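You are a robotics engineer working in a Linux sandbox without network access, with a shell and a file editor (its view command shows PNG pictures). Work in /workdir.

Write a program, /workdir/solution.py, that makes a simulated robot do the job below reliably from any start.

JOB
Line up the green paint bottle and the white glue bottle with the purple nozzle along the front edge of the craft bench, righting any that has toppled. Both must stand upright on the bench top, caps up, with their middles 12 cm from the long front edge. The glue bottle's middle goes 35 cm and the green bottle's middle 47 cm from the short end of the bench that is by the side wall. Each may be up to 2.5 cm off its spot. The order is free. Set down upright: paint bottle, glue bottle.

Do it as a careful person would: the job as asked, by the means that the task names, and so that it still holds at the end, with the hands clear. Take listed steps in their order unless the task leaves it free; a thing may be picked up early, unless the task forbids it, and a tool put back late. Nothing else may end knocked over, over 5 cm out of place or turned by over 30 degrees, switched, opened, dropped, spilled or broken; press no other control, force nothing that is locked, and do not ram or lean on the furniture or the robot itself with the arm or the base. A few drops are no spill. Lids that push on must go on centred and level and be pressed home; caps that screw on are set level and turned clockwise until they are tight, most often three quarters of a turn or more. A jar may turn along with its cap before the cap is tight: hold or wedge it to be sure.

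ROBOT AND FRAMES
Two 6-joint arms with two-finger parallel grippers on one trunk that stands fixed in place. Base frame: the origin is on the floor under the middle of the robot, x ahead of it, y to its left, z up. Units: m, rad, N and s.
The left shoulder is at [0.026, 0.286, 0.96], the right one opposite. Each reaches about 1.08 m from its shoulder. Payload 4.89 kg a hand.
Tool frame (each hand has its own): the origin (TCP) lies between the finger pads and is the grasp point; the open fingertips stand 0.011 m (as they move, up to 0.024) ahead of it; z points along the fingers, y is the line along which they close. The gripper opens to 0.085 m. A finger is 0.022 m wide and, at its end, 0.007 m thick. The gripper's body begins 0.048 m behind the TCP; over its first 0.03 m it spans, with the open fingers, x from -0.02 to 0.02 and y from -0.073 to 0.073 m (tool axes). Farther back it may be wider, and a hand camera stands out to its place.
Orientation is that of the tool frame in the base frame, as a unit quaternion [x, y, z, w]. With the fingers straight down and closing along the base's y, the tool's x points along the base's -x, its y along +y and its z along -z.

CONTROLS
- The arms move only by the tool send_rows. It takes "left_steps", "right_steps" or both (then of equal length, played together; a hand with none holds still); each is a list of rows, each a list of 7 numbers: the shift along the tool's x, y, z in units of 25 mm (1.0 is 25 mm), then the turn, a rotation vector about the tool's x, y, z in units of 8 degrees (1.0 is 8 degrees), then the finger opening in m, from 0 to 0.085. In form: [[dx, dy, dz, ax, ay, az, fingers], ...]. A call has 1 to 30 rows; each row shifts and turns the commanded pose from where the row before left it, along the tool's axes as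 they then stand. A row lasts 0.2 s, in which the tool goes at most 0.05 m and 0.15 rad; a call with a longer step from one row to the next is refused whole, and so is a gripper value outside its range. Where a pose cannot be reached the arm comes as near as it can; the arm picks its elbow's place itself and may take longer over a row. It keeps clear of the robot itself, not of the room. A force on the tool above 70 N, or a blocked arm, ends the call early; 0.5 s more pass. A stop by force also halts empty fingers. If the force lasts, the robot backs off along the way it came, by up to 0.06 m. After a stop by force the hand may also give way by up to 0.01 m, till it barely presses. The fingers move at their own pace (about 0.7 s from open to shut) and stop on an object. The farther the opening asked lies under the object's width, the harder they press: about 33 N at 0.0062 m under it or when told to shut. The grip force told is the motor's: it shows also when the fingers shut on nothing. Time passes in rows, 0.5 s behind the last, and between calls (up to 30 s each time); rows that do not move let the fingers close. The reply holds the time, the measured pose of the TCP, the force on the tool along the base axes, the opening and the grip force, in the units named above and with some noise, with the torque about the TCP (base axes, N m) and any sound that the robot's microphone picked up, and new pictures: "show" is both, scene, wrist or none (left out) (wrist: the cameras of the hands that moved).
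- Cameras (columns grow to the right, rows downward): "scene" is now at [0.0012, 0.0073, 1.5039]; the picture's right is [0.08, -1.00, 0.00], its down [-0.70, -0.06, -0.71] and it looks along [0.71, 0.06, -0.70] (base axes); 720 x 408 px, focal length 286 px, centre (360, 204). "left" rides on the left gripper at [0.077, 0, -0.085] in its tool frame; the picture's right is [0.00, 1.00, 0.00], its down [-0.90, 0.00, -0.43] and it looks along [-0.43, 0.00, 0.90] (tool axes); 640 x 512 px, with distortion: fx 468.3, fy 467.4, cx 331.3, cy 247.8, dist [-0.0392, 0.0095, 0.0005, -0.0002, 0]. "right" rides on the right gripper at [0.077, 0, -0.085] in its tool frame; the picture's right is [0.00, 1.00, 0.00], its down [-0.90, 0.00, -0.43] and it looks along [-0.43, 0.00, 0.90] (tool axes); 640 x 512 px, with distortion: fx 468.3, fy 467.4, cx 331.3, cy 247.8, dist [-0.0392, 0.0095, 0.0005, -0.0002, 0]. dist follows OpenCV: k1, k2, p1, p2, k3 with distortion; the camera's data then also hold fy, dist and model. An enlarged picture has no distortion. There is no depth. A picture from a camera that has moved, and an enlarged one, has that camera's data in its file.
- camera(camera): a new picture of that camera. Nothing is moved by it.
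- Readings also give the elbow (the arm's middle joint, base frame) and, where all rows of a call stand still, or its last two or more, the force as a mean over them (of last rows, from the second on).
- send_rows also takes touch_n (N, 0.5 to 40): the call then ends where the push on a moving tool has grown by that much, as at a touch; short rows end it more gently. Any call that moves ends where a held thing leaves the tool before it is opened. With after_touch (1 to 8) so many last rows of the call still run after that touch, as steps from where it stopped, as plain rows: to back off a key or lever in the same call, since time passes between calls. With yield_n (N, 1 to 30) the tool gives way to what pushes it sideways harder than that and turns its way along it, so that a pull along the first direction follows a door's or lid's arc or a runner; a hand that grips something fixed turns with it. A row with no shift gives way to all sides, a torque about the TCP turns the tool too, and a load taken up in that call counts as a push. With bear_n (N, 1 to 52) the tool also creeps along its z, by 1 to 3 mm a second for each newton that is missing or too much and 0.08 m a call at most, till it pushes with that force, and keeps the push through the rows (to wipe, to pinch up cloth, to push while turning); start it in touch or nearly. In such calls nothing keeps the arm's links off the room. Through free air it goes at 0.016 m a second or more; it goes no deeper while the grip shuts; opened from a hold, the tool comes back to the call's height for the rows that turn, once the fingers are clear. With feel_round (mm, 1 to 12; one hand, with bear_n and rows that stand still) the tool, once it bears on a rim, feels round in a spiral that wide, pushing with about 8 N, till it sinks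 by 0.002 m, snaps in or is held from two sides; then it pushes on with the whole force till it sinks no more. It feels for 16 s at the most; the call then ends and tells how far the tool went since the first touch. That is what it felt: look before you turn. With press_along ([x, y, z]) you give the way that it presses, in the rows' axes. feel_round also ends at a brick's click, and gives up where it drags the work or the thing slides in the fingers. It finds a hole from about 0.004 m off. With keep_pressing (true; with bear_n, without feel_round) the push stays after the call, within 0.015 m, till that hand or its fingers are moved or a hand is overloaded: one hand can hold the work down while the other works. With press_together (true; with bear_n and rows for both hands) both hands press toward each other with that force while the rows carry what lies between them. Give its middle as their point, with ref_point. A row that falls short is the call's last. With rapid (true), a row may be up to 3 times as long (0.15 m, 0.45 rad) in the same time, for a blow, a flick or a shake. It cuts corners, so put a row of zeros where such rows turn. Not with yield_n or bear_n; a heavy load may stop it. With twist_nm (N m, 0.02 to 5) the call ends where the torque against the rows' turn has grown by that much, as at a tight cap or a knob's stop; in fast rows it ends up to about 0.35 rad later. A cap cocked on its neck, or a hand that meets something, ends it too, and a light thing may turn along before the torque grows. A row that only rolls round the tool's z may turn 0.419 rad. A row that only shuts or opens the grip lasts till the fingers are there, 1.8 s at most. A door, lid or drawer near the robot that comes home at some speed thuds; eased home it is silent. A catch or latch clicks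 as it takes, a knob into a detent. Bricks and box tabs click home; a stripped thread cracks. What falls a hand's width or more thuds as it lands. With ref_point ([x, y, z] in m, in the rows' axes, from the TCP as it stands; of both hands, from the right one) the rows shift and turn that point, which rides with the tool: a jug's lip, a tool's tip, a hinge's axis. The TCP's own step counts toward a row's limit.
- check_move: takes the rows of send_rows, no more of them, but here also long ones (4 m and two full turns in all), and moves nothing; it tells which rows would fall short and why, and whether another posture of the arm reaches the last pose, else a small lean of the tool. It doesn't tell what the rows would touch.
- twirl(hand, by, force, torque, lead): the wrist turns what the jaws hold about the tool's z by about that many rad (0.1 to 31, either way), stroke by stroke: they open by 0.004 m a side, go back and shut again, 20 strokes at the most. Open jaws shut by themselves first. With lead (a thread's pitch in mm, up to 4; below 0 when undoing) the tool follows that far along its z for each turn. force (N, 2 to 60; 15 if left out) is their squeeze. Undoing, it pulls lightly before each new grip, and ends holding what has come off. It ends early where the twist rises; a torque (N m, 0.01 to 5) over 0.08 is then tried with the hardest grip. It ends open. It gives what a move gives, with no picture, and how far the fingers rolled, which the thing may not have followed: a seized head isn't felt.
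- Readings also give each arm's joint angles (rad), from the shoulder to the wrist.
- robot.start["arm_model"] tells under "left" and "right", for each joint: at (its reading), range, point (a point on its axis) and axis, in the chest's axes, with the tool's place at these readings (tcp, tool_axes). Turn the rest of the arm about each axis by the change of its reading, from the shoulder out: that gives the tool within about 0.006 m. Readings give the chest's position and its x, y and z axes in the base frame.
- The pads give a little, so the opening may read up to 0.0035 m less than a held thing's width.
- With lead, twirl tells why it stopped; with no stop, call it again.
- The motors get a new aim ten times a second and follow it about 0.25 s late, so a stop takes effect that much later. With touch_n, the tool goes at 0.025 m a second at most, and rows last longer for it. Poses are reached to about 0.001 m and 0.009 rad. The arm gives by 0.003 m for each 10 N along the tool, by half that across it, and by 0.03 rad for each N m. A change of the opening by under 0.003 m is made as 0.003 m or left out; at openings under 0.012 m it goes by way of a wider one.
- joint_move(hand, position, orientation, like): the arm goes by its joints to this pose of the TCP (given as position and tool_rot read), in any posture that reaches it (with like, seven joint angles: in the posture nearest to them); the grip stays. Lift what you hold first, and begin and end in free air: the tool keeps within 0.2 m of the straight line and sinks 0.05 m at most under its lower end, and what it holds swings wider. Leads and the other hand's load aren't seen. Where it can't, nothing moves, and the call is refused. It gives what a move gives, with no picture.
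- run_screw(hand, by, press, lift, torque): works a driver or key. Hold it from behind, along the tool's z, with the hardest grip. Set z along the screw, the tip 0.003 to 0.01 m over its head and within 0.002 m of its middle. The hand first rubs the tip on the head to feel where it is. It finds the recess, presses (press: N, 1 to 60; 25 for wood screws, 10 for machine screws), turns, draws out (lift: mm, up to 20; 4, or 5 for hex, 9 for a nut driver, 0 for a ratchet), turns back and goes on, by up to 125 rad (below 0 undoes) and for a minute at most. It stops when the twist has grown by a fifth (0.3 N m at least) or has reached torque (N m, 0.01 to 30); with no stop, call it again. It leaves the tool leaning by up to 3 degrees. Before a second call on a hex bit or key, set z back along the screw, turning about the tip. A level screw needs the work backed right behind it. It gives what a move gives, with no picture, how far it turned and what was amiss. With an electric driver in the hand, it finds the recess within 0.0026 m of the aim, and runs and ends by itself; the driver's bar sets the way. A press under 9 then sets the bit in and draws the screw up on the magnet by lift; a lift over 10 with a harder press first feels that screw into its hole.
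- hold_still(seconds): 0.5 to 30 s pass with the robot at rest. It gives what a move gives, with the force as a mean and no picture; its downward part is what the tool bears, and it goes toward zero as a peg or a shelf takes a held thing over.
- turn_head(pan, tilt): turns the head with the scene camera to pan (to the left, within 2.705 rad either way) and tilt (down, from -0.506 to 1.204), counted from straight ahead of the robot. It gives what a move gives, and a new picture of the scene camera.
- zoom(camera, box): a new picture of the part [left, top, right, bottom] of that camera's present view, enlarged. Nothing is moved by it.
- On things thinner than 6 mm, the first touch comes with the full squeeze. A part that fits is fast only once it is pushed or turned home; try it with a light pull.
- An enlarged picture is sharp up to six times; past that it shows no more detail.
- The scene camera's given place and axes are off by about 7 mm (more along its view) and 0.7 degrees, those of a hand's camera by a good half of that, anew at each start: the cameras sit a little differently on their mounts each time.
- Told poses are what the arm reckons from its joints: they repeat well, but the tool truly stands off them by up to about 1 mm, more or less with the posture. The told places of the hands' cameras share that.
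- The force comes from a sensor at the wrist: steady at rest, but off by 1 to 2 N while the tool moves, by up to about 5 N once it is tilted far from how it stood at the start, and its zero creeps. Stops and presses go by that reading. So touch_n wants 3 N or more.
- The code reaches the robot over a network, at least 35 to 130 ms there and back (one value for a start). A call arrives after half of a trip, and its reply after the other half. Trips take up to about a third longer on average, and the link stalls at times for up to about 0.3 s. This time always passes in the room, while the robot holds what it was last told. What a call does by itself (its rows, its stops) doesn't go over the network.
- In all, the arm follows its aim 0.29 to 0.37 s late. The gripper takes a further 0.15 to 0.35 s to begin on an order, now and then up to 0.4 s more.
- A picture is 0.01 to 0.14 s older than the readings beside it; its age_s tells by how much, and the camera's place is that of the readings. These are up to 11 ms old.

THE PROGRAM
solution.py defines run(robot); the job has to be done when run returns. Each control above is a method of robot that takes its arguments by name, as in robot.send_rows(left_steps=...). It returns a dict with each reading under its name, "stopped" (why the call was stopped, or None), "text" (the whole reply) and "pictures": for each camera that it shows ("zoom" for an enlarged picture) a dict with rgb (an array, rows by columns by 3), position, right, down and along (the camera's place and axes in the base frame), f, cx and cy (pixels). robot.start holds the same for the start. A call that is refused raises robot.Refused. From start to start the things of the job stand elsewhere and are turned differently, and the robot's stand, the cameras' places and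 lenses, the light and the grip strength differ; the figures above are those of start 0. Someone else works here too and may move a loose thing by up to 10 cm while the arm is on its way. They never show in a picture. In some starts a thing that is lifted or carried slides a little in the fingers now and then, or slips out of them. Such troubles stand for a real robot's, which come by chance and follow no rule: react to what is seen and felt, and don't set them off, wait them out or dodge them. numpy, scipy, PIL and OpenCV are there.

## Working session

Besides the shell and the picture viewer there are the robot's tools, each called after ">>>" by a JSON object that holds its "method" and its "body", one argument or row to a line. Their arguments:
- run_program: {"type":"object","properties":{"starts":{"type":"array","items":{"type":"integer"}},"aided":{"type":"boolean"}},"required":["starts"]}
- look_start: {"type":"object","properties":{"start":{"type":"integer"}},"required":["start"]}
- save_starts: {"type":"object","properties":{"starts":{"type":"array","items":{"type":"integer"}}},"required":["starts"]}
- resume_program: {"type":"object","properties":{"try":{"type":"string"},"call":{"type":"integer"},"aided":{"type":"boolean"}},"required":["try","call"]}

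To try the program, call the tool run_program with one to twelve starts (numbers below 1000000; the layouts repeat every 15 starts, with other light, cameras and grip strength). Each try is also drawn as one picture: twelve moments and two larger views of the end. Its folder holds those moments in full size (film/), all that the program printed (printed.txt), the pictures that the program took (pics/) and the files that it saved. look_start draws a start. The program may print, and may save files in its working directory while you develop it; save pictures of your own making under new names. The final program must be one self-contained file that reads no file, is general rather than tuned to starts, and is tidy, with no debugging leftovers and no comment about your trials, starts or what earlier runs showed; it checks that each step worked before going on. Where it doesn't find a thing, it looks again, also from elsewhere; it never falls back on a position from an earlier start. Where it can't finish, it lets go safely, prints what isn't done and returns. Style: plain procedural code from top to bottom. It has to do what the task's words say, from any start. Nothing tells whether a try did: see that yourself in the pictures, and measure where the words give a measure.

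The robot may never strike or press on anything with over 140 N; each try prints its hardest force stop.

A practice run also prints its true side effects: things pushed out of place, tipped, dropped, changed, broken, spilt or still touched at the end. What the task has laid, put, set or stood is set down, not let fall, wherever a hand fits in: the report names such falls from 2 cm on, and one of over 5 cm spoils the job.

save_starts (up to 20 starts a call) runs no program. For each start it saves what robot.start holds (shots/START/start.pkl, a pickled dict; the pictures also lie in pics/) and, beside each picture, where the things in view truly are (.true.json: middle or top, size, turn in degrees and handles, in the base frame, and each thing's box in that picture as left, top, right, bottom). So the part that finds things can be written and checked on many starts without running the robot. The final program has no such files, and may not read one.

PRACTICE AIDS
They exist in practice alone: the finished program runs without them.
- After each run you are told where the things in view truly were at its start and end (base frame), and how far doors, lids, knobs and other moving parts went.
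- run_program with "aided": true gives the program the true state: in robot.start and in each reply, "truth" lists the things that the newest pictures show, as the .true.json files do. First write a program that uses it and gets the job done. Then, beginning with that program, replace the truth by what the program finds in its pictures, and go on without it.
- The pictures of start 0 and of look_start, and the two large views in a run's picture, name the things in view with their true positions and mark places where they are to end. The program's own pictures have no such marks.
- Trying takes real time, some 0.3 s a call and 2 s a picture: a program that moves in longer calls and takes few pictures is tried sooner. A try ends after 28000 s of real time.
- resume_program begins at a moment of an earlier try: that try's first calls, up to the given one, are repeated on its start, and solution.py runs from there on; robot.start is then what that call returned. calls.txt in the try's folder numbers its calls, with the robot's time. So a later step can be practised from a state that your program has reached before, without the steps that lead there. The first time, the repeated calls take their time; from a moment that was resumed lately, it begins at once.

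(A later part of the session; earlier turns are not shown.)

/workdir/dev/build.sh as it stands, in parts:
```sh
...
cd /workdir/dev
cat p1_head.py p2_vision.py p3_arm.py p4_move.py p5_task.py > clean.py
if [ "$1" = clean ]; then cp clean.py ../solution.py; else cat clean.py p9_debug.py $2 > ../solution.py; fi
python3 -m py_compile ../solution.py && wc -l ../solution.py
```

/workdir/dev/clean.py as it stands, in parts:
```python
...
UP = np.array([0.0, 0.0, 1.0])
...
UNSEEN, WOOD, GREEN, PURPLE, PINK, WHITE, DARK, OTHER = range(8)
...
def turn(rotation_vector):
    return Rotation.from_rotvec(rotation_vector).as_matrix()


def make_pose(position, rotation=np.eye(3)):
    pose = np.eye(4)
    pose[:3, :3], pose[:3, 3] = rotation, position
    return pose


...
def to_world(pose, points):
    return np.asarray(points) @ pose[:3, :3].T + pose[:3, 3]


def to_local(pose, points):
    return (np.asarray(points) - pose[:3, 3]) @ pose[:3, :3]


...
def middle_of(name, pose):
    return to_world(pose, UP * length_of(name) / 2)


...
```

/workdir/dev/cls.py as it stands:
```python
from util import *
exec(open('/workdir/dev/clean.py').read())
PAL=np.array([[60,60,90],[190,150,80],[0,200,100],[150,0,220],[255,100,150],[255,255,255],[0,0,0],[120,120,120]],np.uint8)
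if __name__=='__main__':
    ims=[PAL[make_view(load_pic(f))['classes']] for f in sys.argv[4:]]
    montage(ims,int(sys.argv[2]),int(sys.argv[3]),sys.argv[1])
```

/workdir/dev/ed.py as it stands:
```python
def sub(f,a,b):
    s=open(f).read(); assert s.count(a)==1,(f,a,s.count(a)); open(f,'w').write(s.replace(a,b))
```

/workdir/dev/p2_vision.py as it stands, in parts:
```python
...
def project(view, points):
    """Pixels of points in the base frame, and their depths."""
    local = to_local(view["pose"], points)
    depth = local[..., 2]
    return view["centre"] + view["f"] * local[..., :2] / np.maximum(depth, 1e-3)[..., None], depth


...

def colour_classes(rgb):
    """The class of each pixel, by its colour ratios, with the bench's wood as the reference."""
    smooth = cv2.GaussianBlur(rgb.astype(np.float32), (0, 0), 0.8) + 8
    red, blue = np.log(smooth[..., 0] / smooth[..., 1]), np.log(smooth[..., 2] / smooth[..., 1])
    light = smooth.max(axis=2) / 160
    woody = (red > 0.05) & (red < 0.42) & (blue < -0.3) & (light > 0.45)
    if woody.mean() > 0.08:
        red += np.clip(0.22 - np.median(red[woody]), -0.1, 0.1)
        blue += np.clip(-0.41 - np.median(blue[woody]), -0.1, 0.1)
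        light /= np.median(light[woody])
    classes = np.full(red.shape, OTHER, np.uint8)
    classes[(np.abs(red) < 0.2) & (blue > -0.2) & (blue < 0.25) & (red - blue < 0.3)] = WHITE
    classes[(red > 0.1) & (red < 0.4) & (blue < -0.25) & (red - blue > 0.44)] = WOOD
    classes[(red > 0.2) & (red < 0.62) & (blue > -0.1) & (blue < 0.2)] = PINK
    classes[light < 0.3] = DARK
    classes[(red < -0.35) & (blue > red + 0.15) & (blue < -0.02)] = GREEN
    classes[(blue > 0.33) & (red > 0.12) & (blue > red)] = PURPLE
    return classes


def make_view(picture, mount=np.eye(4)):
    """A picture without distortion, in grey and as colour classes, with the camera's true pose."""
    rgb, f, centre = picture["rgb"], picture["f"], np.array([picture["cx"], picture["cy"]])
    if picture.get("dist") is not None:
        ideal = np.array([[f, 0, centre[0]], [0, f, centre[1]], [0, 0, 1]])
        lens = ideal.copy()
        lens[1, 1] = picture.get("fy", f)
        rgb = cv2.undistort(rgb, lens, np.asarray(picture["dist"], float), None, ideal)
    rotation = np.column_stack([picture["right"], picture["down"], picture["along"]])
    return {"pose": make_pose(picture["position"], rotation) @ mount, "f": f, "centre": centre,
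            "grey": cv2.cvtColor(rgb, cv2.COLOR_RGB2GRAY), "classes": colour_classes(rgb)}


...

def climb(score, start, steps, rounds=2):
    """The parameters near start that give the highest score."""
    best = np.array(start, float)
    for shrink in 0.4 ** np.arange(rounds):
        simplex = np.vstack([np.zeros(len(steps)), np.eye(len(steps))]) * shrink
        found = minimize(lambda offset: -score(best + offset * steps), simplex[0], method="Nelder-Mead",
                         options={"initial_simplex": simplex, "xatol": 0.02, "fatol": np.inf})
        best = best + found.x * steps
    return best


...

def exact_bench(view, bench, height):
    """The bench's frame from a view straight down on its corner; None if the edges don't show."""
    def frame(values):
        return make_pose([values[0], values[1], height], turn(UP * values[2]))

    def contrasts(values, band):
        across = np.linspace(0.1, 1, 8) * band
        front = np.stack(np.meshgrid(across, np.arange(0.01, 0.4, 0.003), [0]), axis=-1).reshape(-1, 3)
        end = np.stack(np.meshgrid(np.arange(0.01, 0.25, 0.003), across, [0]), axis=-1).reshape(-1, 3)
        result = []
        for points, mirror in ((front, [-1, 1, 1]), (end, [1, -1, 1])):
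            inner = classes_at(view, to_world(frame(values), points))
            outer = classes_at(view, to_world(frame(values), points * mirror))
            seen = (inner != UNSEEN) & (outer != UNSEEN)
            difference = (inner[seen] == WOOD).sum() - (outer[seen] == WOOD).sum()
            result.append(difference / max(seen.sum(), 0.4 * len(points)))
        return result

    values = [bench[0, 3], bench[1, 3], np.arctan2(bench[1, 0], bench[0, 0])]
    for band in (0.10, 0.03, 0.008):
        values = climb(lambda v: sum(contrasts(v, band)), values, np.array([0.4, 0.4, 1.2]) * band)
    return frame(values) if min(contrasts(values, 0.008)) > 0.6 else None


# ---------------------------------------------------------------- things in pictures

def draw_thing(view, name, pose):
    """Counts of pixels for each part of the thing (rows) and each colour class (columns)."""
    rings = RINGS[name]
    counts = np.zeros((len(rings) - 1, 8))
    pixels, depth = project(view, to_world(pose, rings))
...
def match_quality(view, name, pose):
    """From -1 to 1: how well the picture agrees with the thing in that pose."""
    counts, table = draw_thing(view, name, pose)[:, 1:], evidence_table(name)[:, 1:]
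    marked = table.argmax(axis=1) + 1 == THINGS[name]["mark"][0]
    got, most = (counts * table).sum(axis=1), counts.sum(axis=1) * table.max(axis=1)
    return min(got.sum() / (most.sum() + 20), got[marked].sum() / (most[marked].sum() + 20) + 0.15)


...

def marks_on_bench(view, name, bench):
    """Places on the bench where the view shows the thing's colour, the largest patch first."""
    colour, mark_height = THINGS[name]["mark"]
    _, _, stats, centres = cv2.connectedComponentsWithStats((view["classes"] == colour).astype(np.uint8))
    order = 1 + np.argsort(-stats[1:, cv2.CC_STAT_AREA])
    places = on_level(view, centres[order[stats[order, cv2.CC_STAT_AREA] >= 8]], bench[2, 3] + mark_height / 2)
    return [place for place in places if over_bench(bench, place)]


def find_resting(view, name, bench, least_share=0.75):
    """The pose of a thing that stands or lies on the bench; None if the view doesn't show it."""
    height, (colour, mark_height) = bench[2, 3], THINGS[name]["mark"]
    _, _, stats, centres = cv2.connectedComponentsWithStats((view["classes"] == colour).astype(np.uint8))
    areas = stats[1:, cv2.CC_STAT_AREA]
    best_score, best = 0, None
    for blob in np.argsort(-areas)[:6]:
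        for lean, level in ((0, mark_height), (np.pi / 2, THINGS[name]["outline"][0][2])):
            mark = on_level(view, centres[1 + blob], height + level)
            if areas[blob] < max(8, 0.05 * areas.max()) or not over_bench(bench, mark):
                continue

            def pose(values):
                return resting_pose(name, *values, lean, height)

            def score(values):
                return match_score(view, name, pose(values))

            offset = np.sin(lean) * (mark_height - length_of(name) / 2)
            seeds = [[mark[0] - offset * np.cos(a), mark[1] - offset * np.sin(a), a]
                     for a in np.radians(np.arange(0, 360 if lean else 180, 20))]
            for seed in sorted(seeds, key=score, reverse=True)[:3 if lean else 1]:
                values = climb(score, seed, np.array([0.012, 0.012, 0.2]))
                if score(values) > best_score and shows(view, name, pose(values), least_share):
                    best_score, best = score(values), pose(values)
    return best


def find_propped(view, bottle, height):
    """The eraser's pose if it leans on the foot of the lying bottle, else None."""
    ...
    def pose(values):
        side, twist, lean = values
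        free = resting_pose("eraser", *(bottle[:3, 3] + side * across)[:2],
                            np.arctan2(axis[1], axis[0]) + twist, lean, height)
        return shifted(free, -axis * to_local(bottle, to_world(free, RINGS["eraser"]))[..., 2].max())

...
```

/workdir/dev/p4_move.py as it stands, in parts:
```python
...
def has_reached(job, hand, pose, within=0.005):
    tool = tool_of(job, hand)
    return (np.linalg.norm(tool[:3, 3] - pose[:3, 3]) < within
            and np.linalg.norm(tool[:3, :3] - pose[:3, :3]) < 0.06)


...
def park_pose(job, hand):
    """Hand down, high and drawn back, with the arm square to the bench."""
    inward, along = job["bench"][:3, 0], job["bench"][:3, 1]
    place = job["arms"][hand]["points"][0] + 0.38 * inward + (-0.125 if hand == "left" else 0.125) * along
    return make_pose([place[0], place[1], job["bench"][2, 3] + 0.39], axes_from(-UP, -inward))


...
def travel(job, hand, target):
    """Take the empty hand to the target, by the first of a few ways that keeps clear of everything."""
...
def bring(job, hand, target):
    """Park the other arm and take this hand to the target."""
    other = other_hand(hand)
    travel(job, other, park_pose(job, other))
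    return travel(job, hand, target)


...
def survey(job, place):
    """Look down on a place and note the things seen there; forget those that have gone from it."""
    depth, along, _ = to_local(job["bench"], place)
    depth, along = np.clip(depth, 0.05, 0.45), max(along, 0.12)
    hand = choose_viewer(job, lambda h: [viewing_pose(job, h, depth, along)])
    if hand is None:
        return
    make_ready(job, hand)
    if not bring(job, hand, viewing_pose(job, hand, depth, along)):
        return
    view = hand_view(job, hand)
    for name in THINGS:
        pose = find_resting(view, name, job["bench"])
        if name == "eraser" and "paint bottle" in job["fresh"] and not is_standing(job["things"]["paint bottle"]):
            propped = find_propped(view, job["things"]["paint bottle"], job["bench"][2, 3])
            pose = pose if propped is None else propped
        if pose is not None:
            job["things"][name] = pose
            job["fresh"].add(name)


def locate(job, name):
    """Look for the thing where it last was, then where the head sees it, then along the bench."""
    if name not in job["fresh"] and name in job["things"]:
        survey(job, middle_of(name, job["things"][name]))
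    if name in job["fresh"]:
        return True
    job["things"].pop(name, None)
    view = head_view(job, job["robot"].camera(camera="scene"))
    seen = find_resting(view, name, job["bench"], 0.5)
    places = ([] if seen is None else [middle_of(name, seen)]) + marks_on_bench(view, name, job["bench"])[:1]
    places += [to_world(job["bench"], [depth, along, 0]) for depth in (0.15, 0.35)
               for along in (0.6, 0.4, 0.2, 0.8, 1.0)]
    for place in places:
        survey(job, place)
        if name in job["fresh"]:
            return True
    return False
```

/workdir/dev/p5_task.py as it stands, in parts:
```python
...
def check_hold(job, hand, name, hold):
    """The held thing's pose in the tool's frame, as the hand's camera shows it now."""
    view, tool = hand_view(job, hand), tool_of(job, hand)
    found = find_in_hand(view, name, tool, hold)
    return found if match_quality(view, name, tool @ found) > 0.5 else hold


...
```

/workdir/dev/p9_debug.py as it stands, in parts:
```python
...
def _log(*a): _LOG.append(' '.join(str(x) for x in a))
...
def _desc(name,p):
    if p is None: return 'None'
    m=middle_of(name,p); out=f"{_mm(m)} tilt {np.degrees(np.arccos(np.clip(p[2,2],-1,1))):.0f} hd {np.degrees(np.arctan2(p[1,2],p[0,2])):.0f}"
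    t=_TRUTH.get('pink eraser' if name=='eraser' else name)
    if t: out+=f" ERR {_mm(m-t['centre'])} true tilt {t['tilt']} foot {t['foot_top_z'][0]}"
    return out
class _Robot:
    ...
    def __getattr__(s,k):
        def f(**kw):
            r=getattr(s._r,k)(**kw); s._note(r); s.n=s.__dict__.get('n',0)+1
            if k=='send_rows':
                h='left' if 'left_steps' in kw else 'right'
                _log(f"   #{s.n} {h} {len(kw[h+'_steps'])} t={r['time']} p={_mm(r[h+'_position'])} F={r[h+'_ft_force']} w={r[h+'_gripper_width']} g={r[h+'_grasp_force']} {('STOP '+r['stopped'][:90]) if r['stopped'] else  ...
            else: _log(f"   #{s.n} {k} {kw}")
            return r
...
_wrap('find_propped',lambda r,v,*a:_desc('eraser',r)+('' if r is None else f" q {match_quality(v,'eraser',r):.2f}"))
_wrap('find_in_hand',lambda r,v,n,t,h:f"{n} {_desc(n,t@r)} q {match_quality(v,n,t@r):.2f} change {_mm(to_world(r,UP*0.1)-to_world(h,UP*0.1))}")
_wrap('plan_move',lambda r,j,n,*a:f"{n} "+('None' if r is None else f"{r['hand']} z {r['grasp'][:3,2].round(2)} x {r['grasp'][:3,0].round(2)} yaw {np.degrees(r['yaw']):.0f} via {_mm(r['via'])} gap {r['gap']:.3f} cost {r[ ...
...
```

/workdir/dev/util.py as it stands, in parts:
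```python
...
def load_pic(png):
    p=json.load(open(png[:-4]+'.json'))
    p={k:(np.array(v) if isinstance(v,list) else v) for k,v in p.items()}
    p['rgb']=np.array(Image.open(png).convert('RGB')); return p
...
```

View /tmp/m.png

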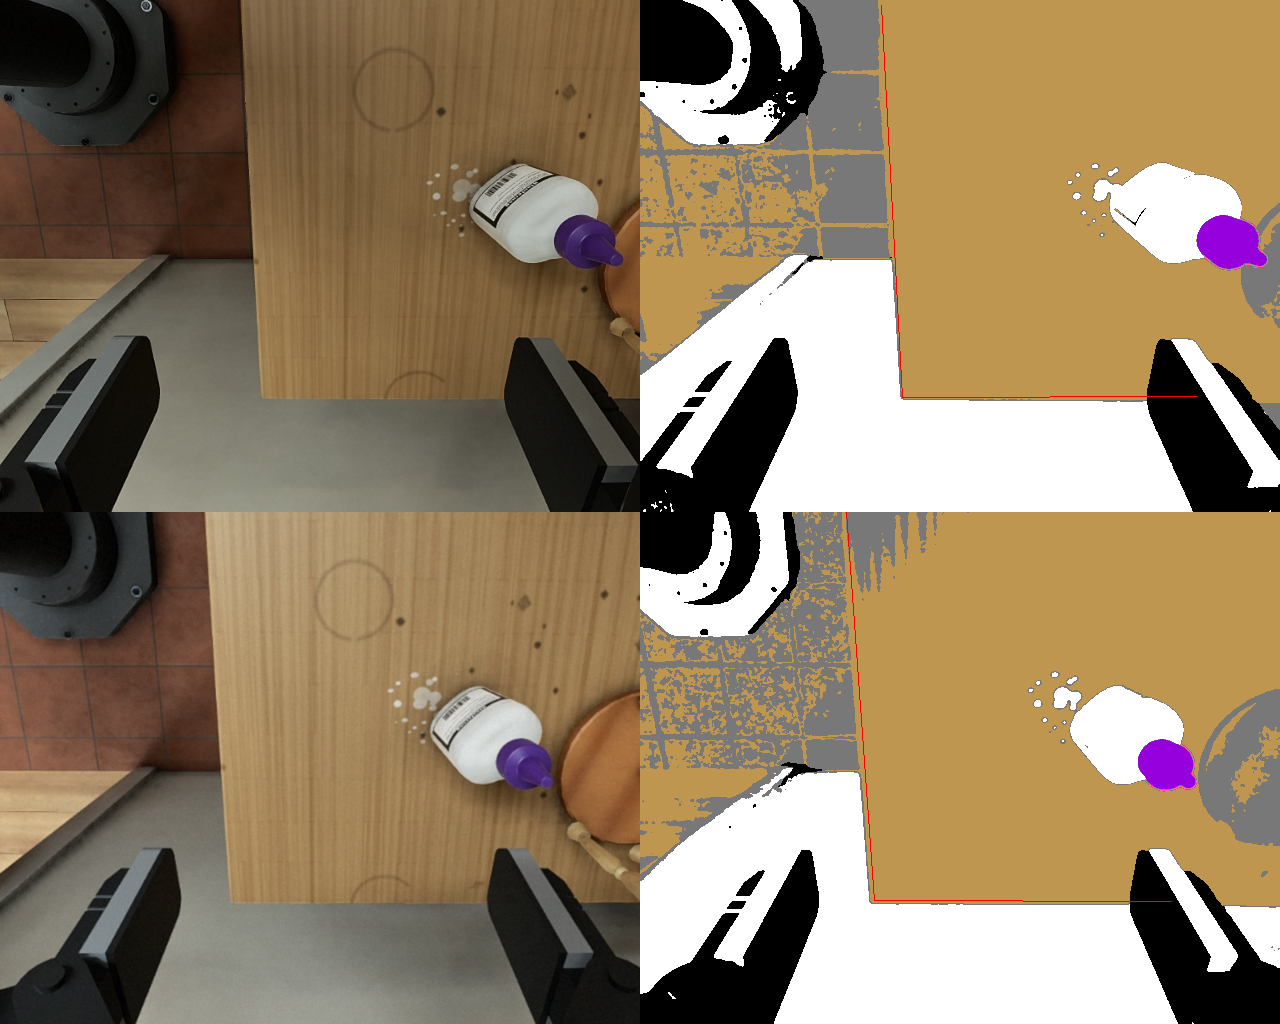

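```bash
cd /workdir/dev; python3 - <<'E'
from ed import sub
sub('p2_vision.py','''    classes[(red > 0.2) & (red < 0.62) & (blue > -0.1) & (blue < 0.2)] = PINK
''','''    classes[(red > 0.22) & (red < 0.62) & (red + blue > 0.13) & (blue > -0.27) & (blue < 0.2)] = PINK
''')
sub('p2_vision.py','''def colour_classes(rgb):
    """The class of each pixel, by its colour ratios, with the bench's wood as the reference."""
    smooth = cv2.GaussianBlur(rgb.astype(np.float32), (0, 0), 0.8) + 8
''','''def colour_classes(smooth):
    """The class of each pixel, by its colour ratios, with the bench's wood as the reference."""
''')
sub('p2_vision.py','''    """A picture without distortion, in grey and as colour classes, with the camera's true pose."""''',
'''    """A picture without distortion, in grey, in colour and as classes, with the camera's true pose."""''')
sub('p2_vision.py','''    return {"pose": make_pose(picture["position"], rotation) @ mount, "f": f, "centre": centre,
            "grey": cv2.cvtColor(rgb, cv2.COLOR_RGB2GRAY), "classes": colour_classes(rgb)}
''','''    smooth = cv2.GaussianBlur(rgb.astype(np.float32), (0, 0), 0.8) + 8
    return {"pose": make_pose(picture["position"], rotation) @ mount, "f": f, "centre": centre,
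            "grey": cv2.cvtColor(rgb, cv2.COLOR_RGB2GRAY), "colours": np.log(smooth), "classes": colour_classes(smooth)}
''')
sub('p2_vision.py','''def climb(''','''def edge_strength(view, inner, outer):
    """The mean step in colour between pairs of points on the two sides of a supposed edge."""
    seen = (classes_at(view, inner) != UNSEEN) & (classes_at(view, outer) != UNSEEN)
    sides = cv2.remap(view["colours"], project(view, np.array([inner, outer]))[0].astype(np.float32), None,
                      cv2.INTER_LINEAR, borderMode=cv2.BORDER_REPLICATE)
    return np.sqrt(np.linalg.norm(sides[0] - sides[1], axis=1))[seen].sum() / (seen.sum() + 1)


def climb(''')
s=open('p2_vision.py').read()
a=s.index('def exact_bench'); b=s.index('# ---------------------------------------------------------------- things in pictures')
s=s[:a]+'''def exact_bench(view, bench, height):
    """The bench's frame from a view down on its corner; None if the two edges don't show."""
    def frame(values):
        return make_pose([values[0], values[1], height], turn(UP * values[2]))

    def strips(values, band):
        """For the front edge and the end: points just inside it, and their mirror images outside."""
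        across = np.linspace(0.25, 1, 4) * band
        front = np.stack(np.meshgrid(across, np.arange(0.01, 0.4, 0.003), [0]), axis=-1).reshape(-1, 3)
        end = np.stack(np.meshgrid(np.arange(0.01, 0.25, 0.003), across, [0]), axis=-1).reshape(-1, 3)
        return [to_world(frame(values), [points, points * mirror])
                for points, mirror in ((front, [-1, 1, 1]), (end, [1, -1, 1]))]

    def wood_steps(values, band):
        steps = []
        for inner, outer in (classes_at(view, strip) for strip in strips(values, band)):
            seen = (inner != UNSEEN) & (outer != UNSEEN)
            steps.append(((inner[seen] == WOOD).sum() - (outer[seen] == WOOD).sum()) / max(seen.sum(), 0.4 * len(seen)))
        return steps

    values = [bench[0, 3], bench[1, 3], np.arctan2(bench[1, 0], bench[0, 0])]
    for band in (0.10, 0.03, 0.01):
        values = climb(lambda v: sum(wood_steps(v, band)), values, np.array([0.4, 0.4, 1.2]) * band)
    for band in (0.008, 0.003):
        values = climb(lambda v: sum(edge_strength(view, *strip) for strip in strips(v, band)),
                       values, np.array([0.4, 0.4, 1.5]) * band)
    return frame(values) if min(wood_steps(values, 0.01)) > 0.4 else None


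'''+s[b:]
a=s.index('def marks_on_bench'); b=s.index('def find_resting')
s=s[:a]+s[b:]
open('p2_vision.py','w').write(s)
s=open('p4_move.py').read()
a=s.index('def locate(')
s=s[:a]+'''def locate(job, name):
    """Look for the thing where it last was, then patch by patch along the bench."""
    places = [middle_of(name, job["things"][name])] if name in job["things"] else []
    places += [to_world(job["bench"], [depth, along, 0]) for depth in (0.17, 0.35, 0.08)
               for along in (0.25, 0.6, 0.42, 0.85)]
    for place in places:
        if name in job["fresh"]:
            break
        survey(job, place)
    if name not in job["fresh"]:
        job["things"].pop(name, None)
    return name in job["fresh"]


'''
open('p4_move.py','w').write(s)
sub('p4_move.py','note the things seen there; forget those that have gone from it."""','note the things seen there."""')
sub('p4_move.py','''    travel(job, other, park_pose(job, other))
''','''    if not has_reached(job, other, park_pose(job, other), 0.04):
        travel(job, other, park_pose(job, other))
''')
sub('p5_task.py','return found if match_quality(view, name, tool @ found) > 0.5 else hold','return hold')
sub('p9_debug.py','''f"{n} {_desc(n,t@r)} q {match_quality(v,n,t@r):.2f} change''','''f"{n} HOLD {_desc(n,t@h)} FIT {_desc(n,t@r)} q {match_quality(v,n,t@r):.2f} change''')
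sub('p9_debug.py',"else: _log(f\"   #{s.n} {k} {kw}\")","elif k!='camera': _log(f\"   #{s.n} {k} {kw}\")")
E
./build.sh; cat > t_edge.py <<'E'
from cls import *
for f,c,yaw,m in (('../runs/007_start1/pics/012_left.png',(0.693,0.114),np.pi/4,([0,1,2],[0.1,-0.19,-0.32])),('../runs/007_start0/pics/012_right.png',(0.57,-0.46),0,([0,-2,-2],[0.55,0.1,0.18]))):
    v=make_view(load_pic(f),make_pose(np.array(m[0])/1000,turn(np.radians(m[1])))); B=make_pose([*c,0.86],turn(UP*yaw))
    for d in ([0.05,0.02,0.05],[-0.02,-0.03,-0.08],[0,0,0]):
        b=exact_bench(v,B@make_pose([d[0],d[1],0],turn(UP*d[2])),0.86)
        print(None if b is None else ((to_local(B,b[:3,3])*1000).round(1),np.degrees(np.arctan2(b[1,0],b[0,0])-yaw).round(2)))
v=make_view(load_pic('../runs/007_start0/pics/027_left.png')); B=make_pose([0.57,-0.46,0.86])
p=find_resting(v,'paint bottle',B); e=find_propped(v,p,0.86); print(middle_of('eraser',e),np.degrees(np.arccos(e[2,2])),match_quality(v,'eraser',e))
E
python3 t_edge.py
```

```text
1085 ../solution.py
(array([-3. , -2.2,  0. ]), np.float64(0.14))
(array([-3. , -2.2,  0. ]), np.float64(0.14))
(array([-3. , -2.2,  0. ]), np.float64(0.13))
(array([-4.8,  5.1,  0. ]), np.float64(-0.38))
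(array([-4.8,  5.1,  0. ]), np.float64(-0.38))
(array([-4.8,  5.1,  0. ]), np.float64(-0.38))
[0.72060759 0.27873982 0.8883755 ] 14.856379204793129 0.7291517323775387
```

>>> {"method": "run_program", "body": {
  "starts": [0,2,3,4,7,8,9,10],
  "aided": true
}}

```text
start 0: the program ran to its end; ended at 100 s after 63 calls; force stops 0; side effects: none; picture: runs/008_start0/film.png
truly, at the start (base frame, m): paint bottle middle [0.724, 0.187, 0.889], turned 180.0 degrees; craft bench top [0.875, 0.52, 0.86], turned -90.0 degrees; glue bottle middle [0.788, -0.264, 0.947], turned 44.0 degrees; bottle cap middle [0.724, 0.113, 0.889], turned 180.0 degrees; pink eraser middle [0.72, 0.28, 0.888], turned 92.0 degrees; thread spool middle [0.72, 0.331, 0.881], turned -90.0 degrees
truly, at the end (base frame, m): paint bottle middle [0.688, 0.015, 0.939], turned -38.0 degrees; craft bench top [0.875, 0.52, 0.86], turned -90.0 degrees; glue bottle middle [0.688, -0.106, 0.947], turned 44.0 degrees; bottle cap middle [0.688, 0.015, 1.013], turned -38.0 degrees
truly, parts that move: horse near hindleg turns from -40 (shut) to 70 (open) degrees: 0 at the start, 0 to 0 on the way, 0 at the end; horse tail turns from -70 (shut) to 10 (open) degrees: 0 at the start, 0 to 0 on the way, 0 at the end; horse near foreleg turns from -40 (shut) to 70 (open) degrees: -0 at the start, -0 to -0 on the way, -0 at the end; horse near hind cannon turns from -80 (shut) to 20 (open) degrees: -0 at the start, -0 to -0 on the way, -0 at the end; horse neck turns from -70 (shut) to 15 (open) degrees: -0 at the start, -0 to -0 on the way, -0 at the end; horse near fore cannon turns from -80 (shut) to 20 (open) degrees: -0 at the start, -0 to -0 on the way, -0 at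 the end; horse off hindleg turns from -40 (shut) to 70 (open) degrees: 0 at the start, 0 to 0 on the way, 0 at the end; horse head turns from -30 (shut) to 30 (open) degrees: -0 at the start, -0 to -0 on the way, -0 at the end
The paint bottle stands on its spot.
The glue bottle stands on its spot.

start 2: the program ran to its end; ended at 98 s after 62 calls; force stops 0; side effects: none; picture: runs/008_start2/film.png
truly, at the start (base frame, m): paint bottle middle [0.724, 0.187, 0.889], turned 180.0 degrees; craft bench top [0.875, 0.52, 0.86], turned -90.0 degrees; glue bottle middle [0.737, -0.235, 0.947], turned -138.0 degrees; pink eraser middle [0.72, 0.28, 0.888], turned 92.0 degrees; bottle cap middle [0.724, 0.113, 0.889], turned 180.0 degrees; thread spool middle [0.72, 0.331, 0.881], turned -90.0 degrees
truly, at the end (base frame, m): paint bottle middle [0.686, 0.013, 0.939], turned -39.0 degrees; craft bench top [0.875, 0.52, 0.86], turned -90.0 degrees; glue bottle middle [0.687, -0.109, 0.947], turned -136.0 degrees; back room light switch rocker middle [0.3, -0.585, 1.293], turned to 7.0 degrees (shut -7.0, open 7.0); bottle cap middle [0.686, 0.013, 1.013], turned -39.0 degrees
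truly, parts that move: horse near hindleg turns from -40 (shut) to 70 (open) degrees: 0 at the start, 0 to 0 on the way, 0 at the end; horse near hind cannon turns from -80 (shut) to 20 (open) degrees: -0 at the start, -0 to -0 on the way, -0 at the end; horse neck turns from -70 (shut) to 15 (open) degrees: -0 at the start, -0 to -0 on the way, -0 at the end; horse near fore cannon turns from -80 (shut) to 20 (open) degrees: -0 at the start, -0 to -0 on the way, -0 at the end; back room light switch rocker turns from -7 (shut) to 7 (open) degrees: 7 at the start, 7 to 7 on the way, 7 at the end; horse head turns from -30 (shut) to 30 (open) degrees: -0 at the start, -0 to -0 on the way, -0 at the end; horse tail turns from -70 (shut) to 10 (open) degrees: 0 at the start, 0 to 0 on the way, 0 at the end; horse near foreleg turns from -40 (shut) to 70 (open) degrees: -0 at the start, -0 to -0 on the way, -0 at the end
The paint bottle stands on its spot.
The glue bottle stands on its spot.

start 3: the program ran to its end; ended at 133 s after 85 calls; force stops 0; side effects: none; picture: runs/008_start3/film.png
truly, at the start (base frame, m): paint bottle middle [0.724, 0.137, 0.889], turned 180.0 degrees; craft bench top [0.875, 0.47, 0.86], turned -90.0 degrees; glue bottle middle [0.738, -0.245, 0.947], turned 168.0 degrees; horse near hindleg middle [0.9, -0.413, 0.995], turned to 0.0 degrees (shut -40.0, open 70.0); horse near foreleg middle [0.943, -0.294, 0.995], turned to -0.0 degrees (shut -40.0, open 70.0); bottle cap middle [0.724, 0.063, 0.889], turned 180.0 degrees; horse neck middle [0.986, -0.275, 1.101], turned to -0.0 degrees (shut -70.0, open 15.0); pink eraser middle [0.72, 0.23, 0.888], turned 92.0 degrees; wooden model horse middle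 [0.954, -0.363, 0.969], turned -110.0 degrees; horse near hind cannon middle [0.898, -0.418, 0.914], turned to -0.0 degrees (shut -80.0, open 20.0); horse head middle [1.003, -0.229, 1.125], turned to -0.0 degrees (shut -30.0, open 30.0); thread spool middle [0.72, 0.281, 0.881], turned -90.0 degrees; horse near fore cannon middle [0.943, -0.294, 0.914], turned to -0.0 degrees (shut -80.0, open 20.0)
truly, at the end (base frame, m): paint bottle middle [0.688, -0.036, 0.939], turned 21.0 degrees; craft bench top [0.875, 0.47, 0.86], turned -90.0 degrees; glue bottle middle [0.689, -0.16, 0.947], turned 171.0 degrees; back room light switch rocker middle [0.3, -0.635, 1.293], turned to 7.0 degrees (shut -7.0, open 7.0); bottle cap middle [0.688, -0.036, 1.013], turned 21.0 degrees
truly, parts that move: horse near hindleg turns from -40 (shut) to 70 (open) degrees: 0 at the start, 0 to 0 on the way, 0 at the end; horse near foreleg turns from -40 (shut) to 70 (open) degrees: -0 at the start, -0 to -0 on the way, -0 at the end; horse neck turns from -70 (shut) to 15 (open) degrees: -0 at the start, -0 to -0 on the way, -0 at the end; horse near hind cannon turns from -80 (shut) to 20 (open) degrees: -0 at the start, -0 to -0 on the way, -0 at the end; horse head turns from -30 (shut) to 30 (open) degrees: -0 at the start, -0 to -0 on the way, -0 at the end; horse near fore cannon turns from -80 (shut) to 20 (open) degrees: -0 at the start, -0 to -0 on the way, -0 at the end; horse tail turns from -70 (shut) to 10 (open) degrees: 0 at the start, 0 to 0 on the way, 0 at the end; horse off hindleg turns from -40 (shut) to 70 (open) degrees: 0 at the start, 0 to 0 on the way, 0 at the end
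The paint bottle stands on its spot.
The glue bottle stands on its spot.

start 4: the program ran to its end; ended at 141 s after 83 calls; force stops 0; side effects: none; picture: runs/008_start4/film.png
truly, at the start (base frame, m): paint bottle middle [0.724, 0.187, 0.889], turned 180.0 degrees; craft bench top [0.875, 0.52, 0.86], turned -90.0 degrees; glue bottle middle [0.781, -0.237, 0.947], turned -122.0 degrees; pink eraser middle [0.72, 0.28, 0.888], turned 92.0 degrees; thread spool middle [0.72, 0.331, 0.881], turned -90.0 degrees; bottle cap middle [0.724, 0.113, 0.889], turned 180.0 degrees
truly, at the end (base frame, m): paint bottle middle [0.687, 0.012, 0.939], turned 6.0 degrees; craft bench top [0.875, 0.52, 0.86], turned -90.0 degrees; glue bottle middle [0.69, -0.111, 0.948], turned -120.0 degrees; back room light switch rocker middle [0.3, -0.585, 1.293], turned to 7.0 degrees (shut -7.0, open 7.0); bottle cap middle [0.687, 0.012, 1.013], turned 6.0 degrees
truly, parts that move: horse near hindleg turns from -40 (shut) to 70 (open) degrees: 0 at the start, 0 to 0 on the way, 0 at the end; horse near hind cannon turns from -80 (shut) to 20 (open) degrees: -0 at the start, -0 to -0 on the way, -0 at the end; horse neck turns from -70 (shut) to 15 (open) degrees: -0 at the start, -0 to -0 on the way, -0 at the end; horse near fore cannon turns from -80 (shut) to 20 (open) degrees: -0 at the start, -0 to -0 on the way, -0 at the end; horse head turns from -30 (shut) to 30 (open) degrees: -0 at the start, -0 to -0 on the way, -0 at the end; horse tail turns from -70 (shut) to 10 (open) degrees: 0 at the start, 0 to 0 on the way, 0 at the end; horse near foreleg turns from -40 (shut) to 70 (open) degrees: -0 at the start, -0 to -0 on the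 way, -0 at the end; horse off hindleg turns from -40 (shut) to 70 (open) degrees: 0 at the start, 0 to 0 on the way, 0 at the end
The paint bottle slipped from the fingers.
The paint bottle stands on its spot.
The glue bottle stands on its spot.

start 7: the program ran to its end; ended at 109 s after 65 calls; force stops 0; side effects: none; picture: runs/008_start7/film.png
truly, at the start (base frame, m): paint bottle middle [0.724, 0.137, 0.889], turned 180.0 degrees; craft bench top [0.875, 0.47, 0.86], turned -90.0 degrees; glue bottle middle [0.763, -0.276, 0.947], turned 153.0 degrees; back room light switch rocker middle [0.3, -0.635, 1.293], turned to 7.0 degrees (shut -7.0, open 7.0); pink eraser middle [0.72, 0.23, 0.888], turned 92.0 degrees; bottle cap middle [0.724, 0.063, 0.889], turned 180.0 degrees; thread spool middle [0.72, 0.281, 0.881], turned -90.0 degrees
truly, at the end (base frame, m): paint bottle middle [0.682, -0.038, 0.939], turned 22.0 degrees; craft bench top [0.875, 0.47, 0.86], turned -90.0 degrees; glue bottle middle [0.683, -0.157, 0.948], turned 153.0 degrees; back room light switch rocker middle [0.3, -0.635, 1.293], turned to 7.0 degrees (shut -7.0, open 7.0); bottle cap middle [0.682, -0.038, 1.013], turned 22.0 degrees
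truly, parts that move: back room light switch rocker turns from -7 (shut) to 7 (open) degrees: 7 at the start, 7 to 7 on the way, 7 at the end; horse near hindleg turns from -40 (shut) to 70 (open) degrees: 0 at the start, 0 to 0 on the way, 0 at the end; horse near foreleg turns from -40 (shut) to 70 (open) degrees: -0 at the start, -0 to -0 on the way, -0 at the end; horse near hind cannon turns from -80 (shut) to 20 (open) degrees: -0 at the start, -0 to -0 on the way, -0 at the end; horse neck turns from -70 (shut) to 15 (open) degrees: -0 at the start, -0 to -0 on the way, -0 at the end; horse near fore cannon turns from -80 (shut) to 20 (open) degrees: -0 at the start, -0 to -0 on the way, -0 at the end; horse tail turns from -70 (shut) to 10 (open) degrees: 0 at the start, 0 to 0 on the way, 0 at the end; horse head turns from -30 (shut) to 30 (open) degrees: -0 at the start, -0 to -0 on the way, -0 at the end
The paint bottle stands on its spot.
The glue bottle stands on its spot.

start 8: the program ran to its end; ended at 107 s after 65 calls; force stops 0; side effects: none; picture: runs/008_start8/film.png
truly, at the start (base frame, m): paint bottle middle [0.724, 0.187, 0.889], turned 180.0 degrees; craft bench top [0.875, 0.52, 0.86], turned -90.0 degrees; glue bottle middle [0.798, -0.27, 0.947], turned -153.0 degrees; pink eraser middle [0.72, 0.28, 0.888], turned 92.0 degrees; thread spool middle [0.72, 0.331, 0.881], turned -90.0 degrees; bottle cap middle [0.724, 0.113, 0.889], turned 180.0 degrees
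truly, at the end (base frame, m): paint bottle middle [0.686, 0.011, 0.939], turned -38.0 degrees; craft bench top [0.875, 0.52, 0.86], turned -90.0 degrees; glue bottle middle [0.685, -0.108, 0.947], turned -153.0 degrees; back room light switch rocker middle [0.3, -0.585, 1.293], turned to 7.0 degrees (shut -7.0, open 7.0); bottle cap middle [0.686, 0.011, 1.013], turned -38.0 degrees
truly, parts that move: horse near foreleg turns from -40 (shut) to 70 (open) degrees: -0 at the start, -0 to -0 on the way, -0 at the end; horse near hind cannon turns from -80 (shut) to 20 (open) degrees: -0 at the start, -0 to -0 on the way, -0 at the end; horse near fore cannon turns from -80 (shut) to 20 (open) degrees: -0 at the start, -0 to -0 on the way, -0 at the end; back room light switch rocker turns from -7 (shut) to 7 (open) degrees: 7 at the start, 7 to 7 on the way, 7 at the end; horse head turns from -30 (shut) to 30 (open) degrees: -0 at the start, -0 to -0 on the way, -0 at the end; horse near hindleg turns from -40 (shut) to 70 (open) degrees: 0 at the start, 0 to 0 on the way, 0 at the end; horse tail turns from -70 (shut) to 10 (open) degrees: 0 at the start, 0 to 0 on the way, 0 at the end; horse off hindleg turns from -40 (shut) to 70 (open) degrees: 0 at the start, 0 to 0 on the way, 0 at the end
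The paint bottle stands on its spot.
The glue bottle stands on its spot.

start 9: the program ran to its end; ended at 106 s after 65 calls; force stops 0; side effects: none; picture: runs/008_start9/film.png
truly, at the start (base frame, m): paint bottle middle [0.724, 0.187, 0.889], turned 180.0 degrees; craft bench top [0.875, 0.52, 0.86], turned -90.0 degrees; glue bottle middle [0.744, -0.25, 0.947], turned 4.0 degrees; bottle cap middle [0.724, 0.113, 0.889], turned 180.0 degrees; pink eraser middle [0.72, 0.28, 0.888], turned 92.0 degrees; thread spool middle [0.72, 0.331, 0.881], turned -90.0 degrees; horse near hindleg middle [0.9, -0.363, 0.995], turned to 0.0 degrees (shut -40.0, open 70.0); horse near foreleg middle [0.943, -0.244, 0.995], turned to -0.0 degrees (shut -40.0, open 70.0); horse neck middle [0.986, -0.225, 1.101], turned to -0.0 degrees (shut -70.0, open 15.0); horse near hind cannon middle [0.898, -0.368, 0.914], turned to -0.0 degrees (shut -80.0, open 20.0); wooden model horse middle [0.954, -0.313, 0.969], turned -110.0 degrees; horse head middle [1.003, -0.179, 1.125], turned to -0.0 degrees (shut -30.0, open 30.0); horse near fore cannon middle [0.943, -0.244, 0.914], turned to -0.0 degrees (shut -80.0, open 20.0)
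truly, at the end (base frame, m): paint bottle middle [0.686, 0.01, 0.939], turned -39.0 degrees; craft bench top [0.875, 0.52, 0.86], turned -90.0 degrees; glue bottle middle [0.686, -0.109, 0.947], turned 4.0 degrees; back room light switch rocker middle [0.3, -0.585, 1.293], turned to 7.0 degrees (shut -7.0, open 7.0); bottle cap middle [0.686, 0.01, 1.013], turned -39.0 degrees
truly, parts that move: horse near hindleg turns from -40 (shut) to 70 (open) degrees: 0 at the start, 0 to 0 on the way, 0 at the end; horse near foreleg turns from -40 (shut) to 70 (open) degrees: -0 at the start, -0 to -0 on the way, -0 at the end; horse neck turns from -70 (shut) to 15 (open) degrees: -0 at the start, -0 to -0 on the way, -0 at the end; horse near hind cannon turns from -80 (shut) to 20 (open) degrees: -0 at the start, -0 to -0 on the way, -0 at the end; horse head turns from -30 (shut) to 30 (open) degrees: -0 at the start, -0 to -0 on the way, -0 at the end; horse near fore cannon turns from -80 (shut) to 20 (open) degrees: -0 at the start, -0 to -0 on the way, -0 at the end; horse tail turns from -70 (shut) to 10 (open) degrees: 0 at the start, 0 to 0 on the way, 0 at the end; horse off hindleg turns from -40 (shut) to 70 (open) degrees: 0 at the start, 0 to 0 on the way, 0 at the end
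The paint bottle stands on its spot.
The glue bottle stands on its spot.

start 10: the program ran to its end; ended at 110 s after 64 calls; force stops 0; side effects: none; picture: runs/008_start10/film.png
truly, at the start (base frame, m): paint bottle middle [0.724, 0.137, 0.889], turned 180.0 degrees; craft bench top [0.875, 0.47, 0.86], turned -90.0 degrees; glue bottle middle [0.752, -0.254, 0.947], turned -139.0 degrees; pink eraser middle [0.72, 0.23, 0.888], turned 92.0 degrees; bottle cap middle [0.724, 0.063, 0.889], turned 180.0 degrees
truly, at the end (base frame, m): paint bottle middle [0.684, -0.037, 0.939], turned 21.0 degrees; craft bench top [0.875, 0.47, 0.86], turned -90.0 degrees; glue bottle middle [0.686, -0.157, 0.947], turned -139.0 degrees; bottle cap middle [0.684, -0.037, 1.013], turned 21.0 degrees
truly, parts that move: horse near hindleg turns from -40 (shut) to 70 (open) degrees: 0 at the start, 0 to 0 on the way, 0 at the end; horse near foreleg turns from -40 (shut) to 70 (open) degrees: -0 at the start, -0 to -0 on the way, -0 at the end; horse near hind cannon turns from -80 (shut) to 20 (open) degrees: -0 at the start, -0 to -0 on the way, -0 at the end; horse neck turns from -70 (shut) to 15 (open) degrees: -0 at the start, -0 to -0 on the way, -0 at the end; horse head turns from -30 (shut) to 30 (open) degrees: -0 at the start, -0 to -0 on the way, -0 at the end; horse near fore cannon turns from -80 (shut) to 20 (open) degrees: -0 at the start, -0 to -0 on the way, -0 at the end; horse off hindleg turns from -40 (shut) to 70 (open) degrees: 0 at the start, 0 to 0 on the way, 0 at the end; horse off hind cannon turns from -80 (shut) to 20 (open) degrees: -0 at the start, -0 to -0 on the way, -0 at the end
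The paint bottle stands on its spot.
The glue bottle stands on its spot.
```

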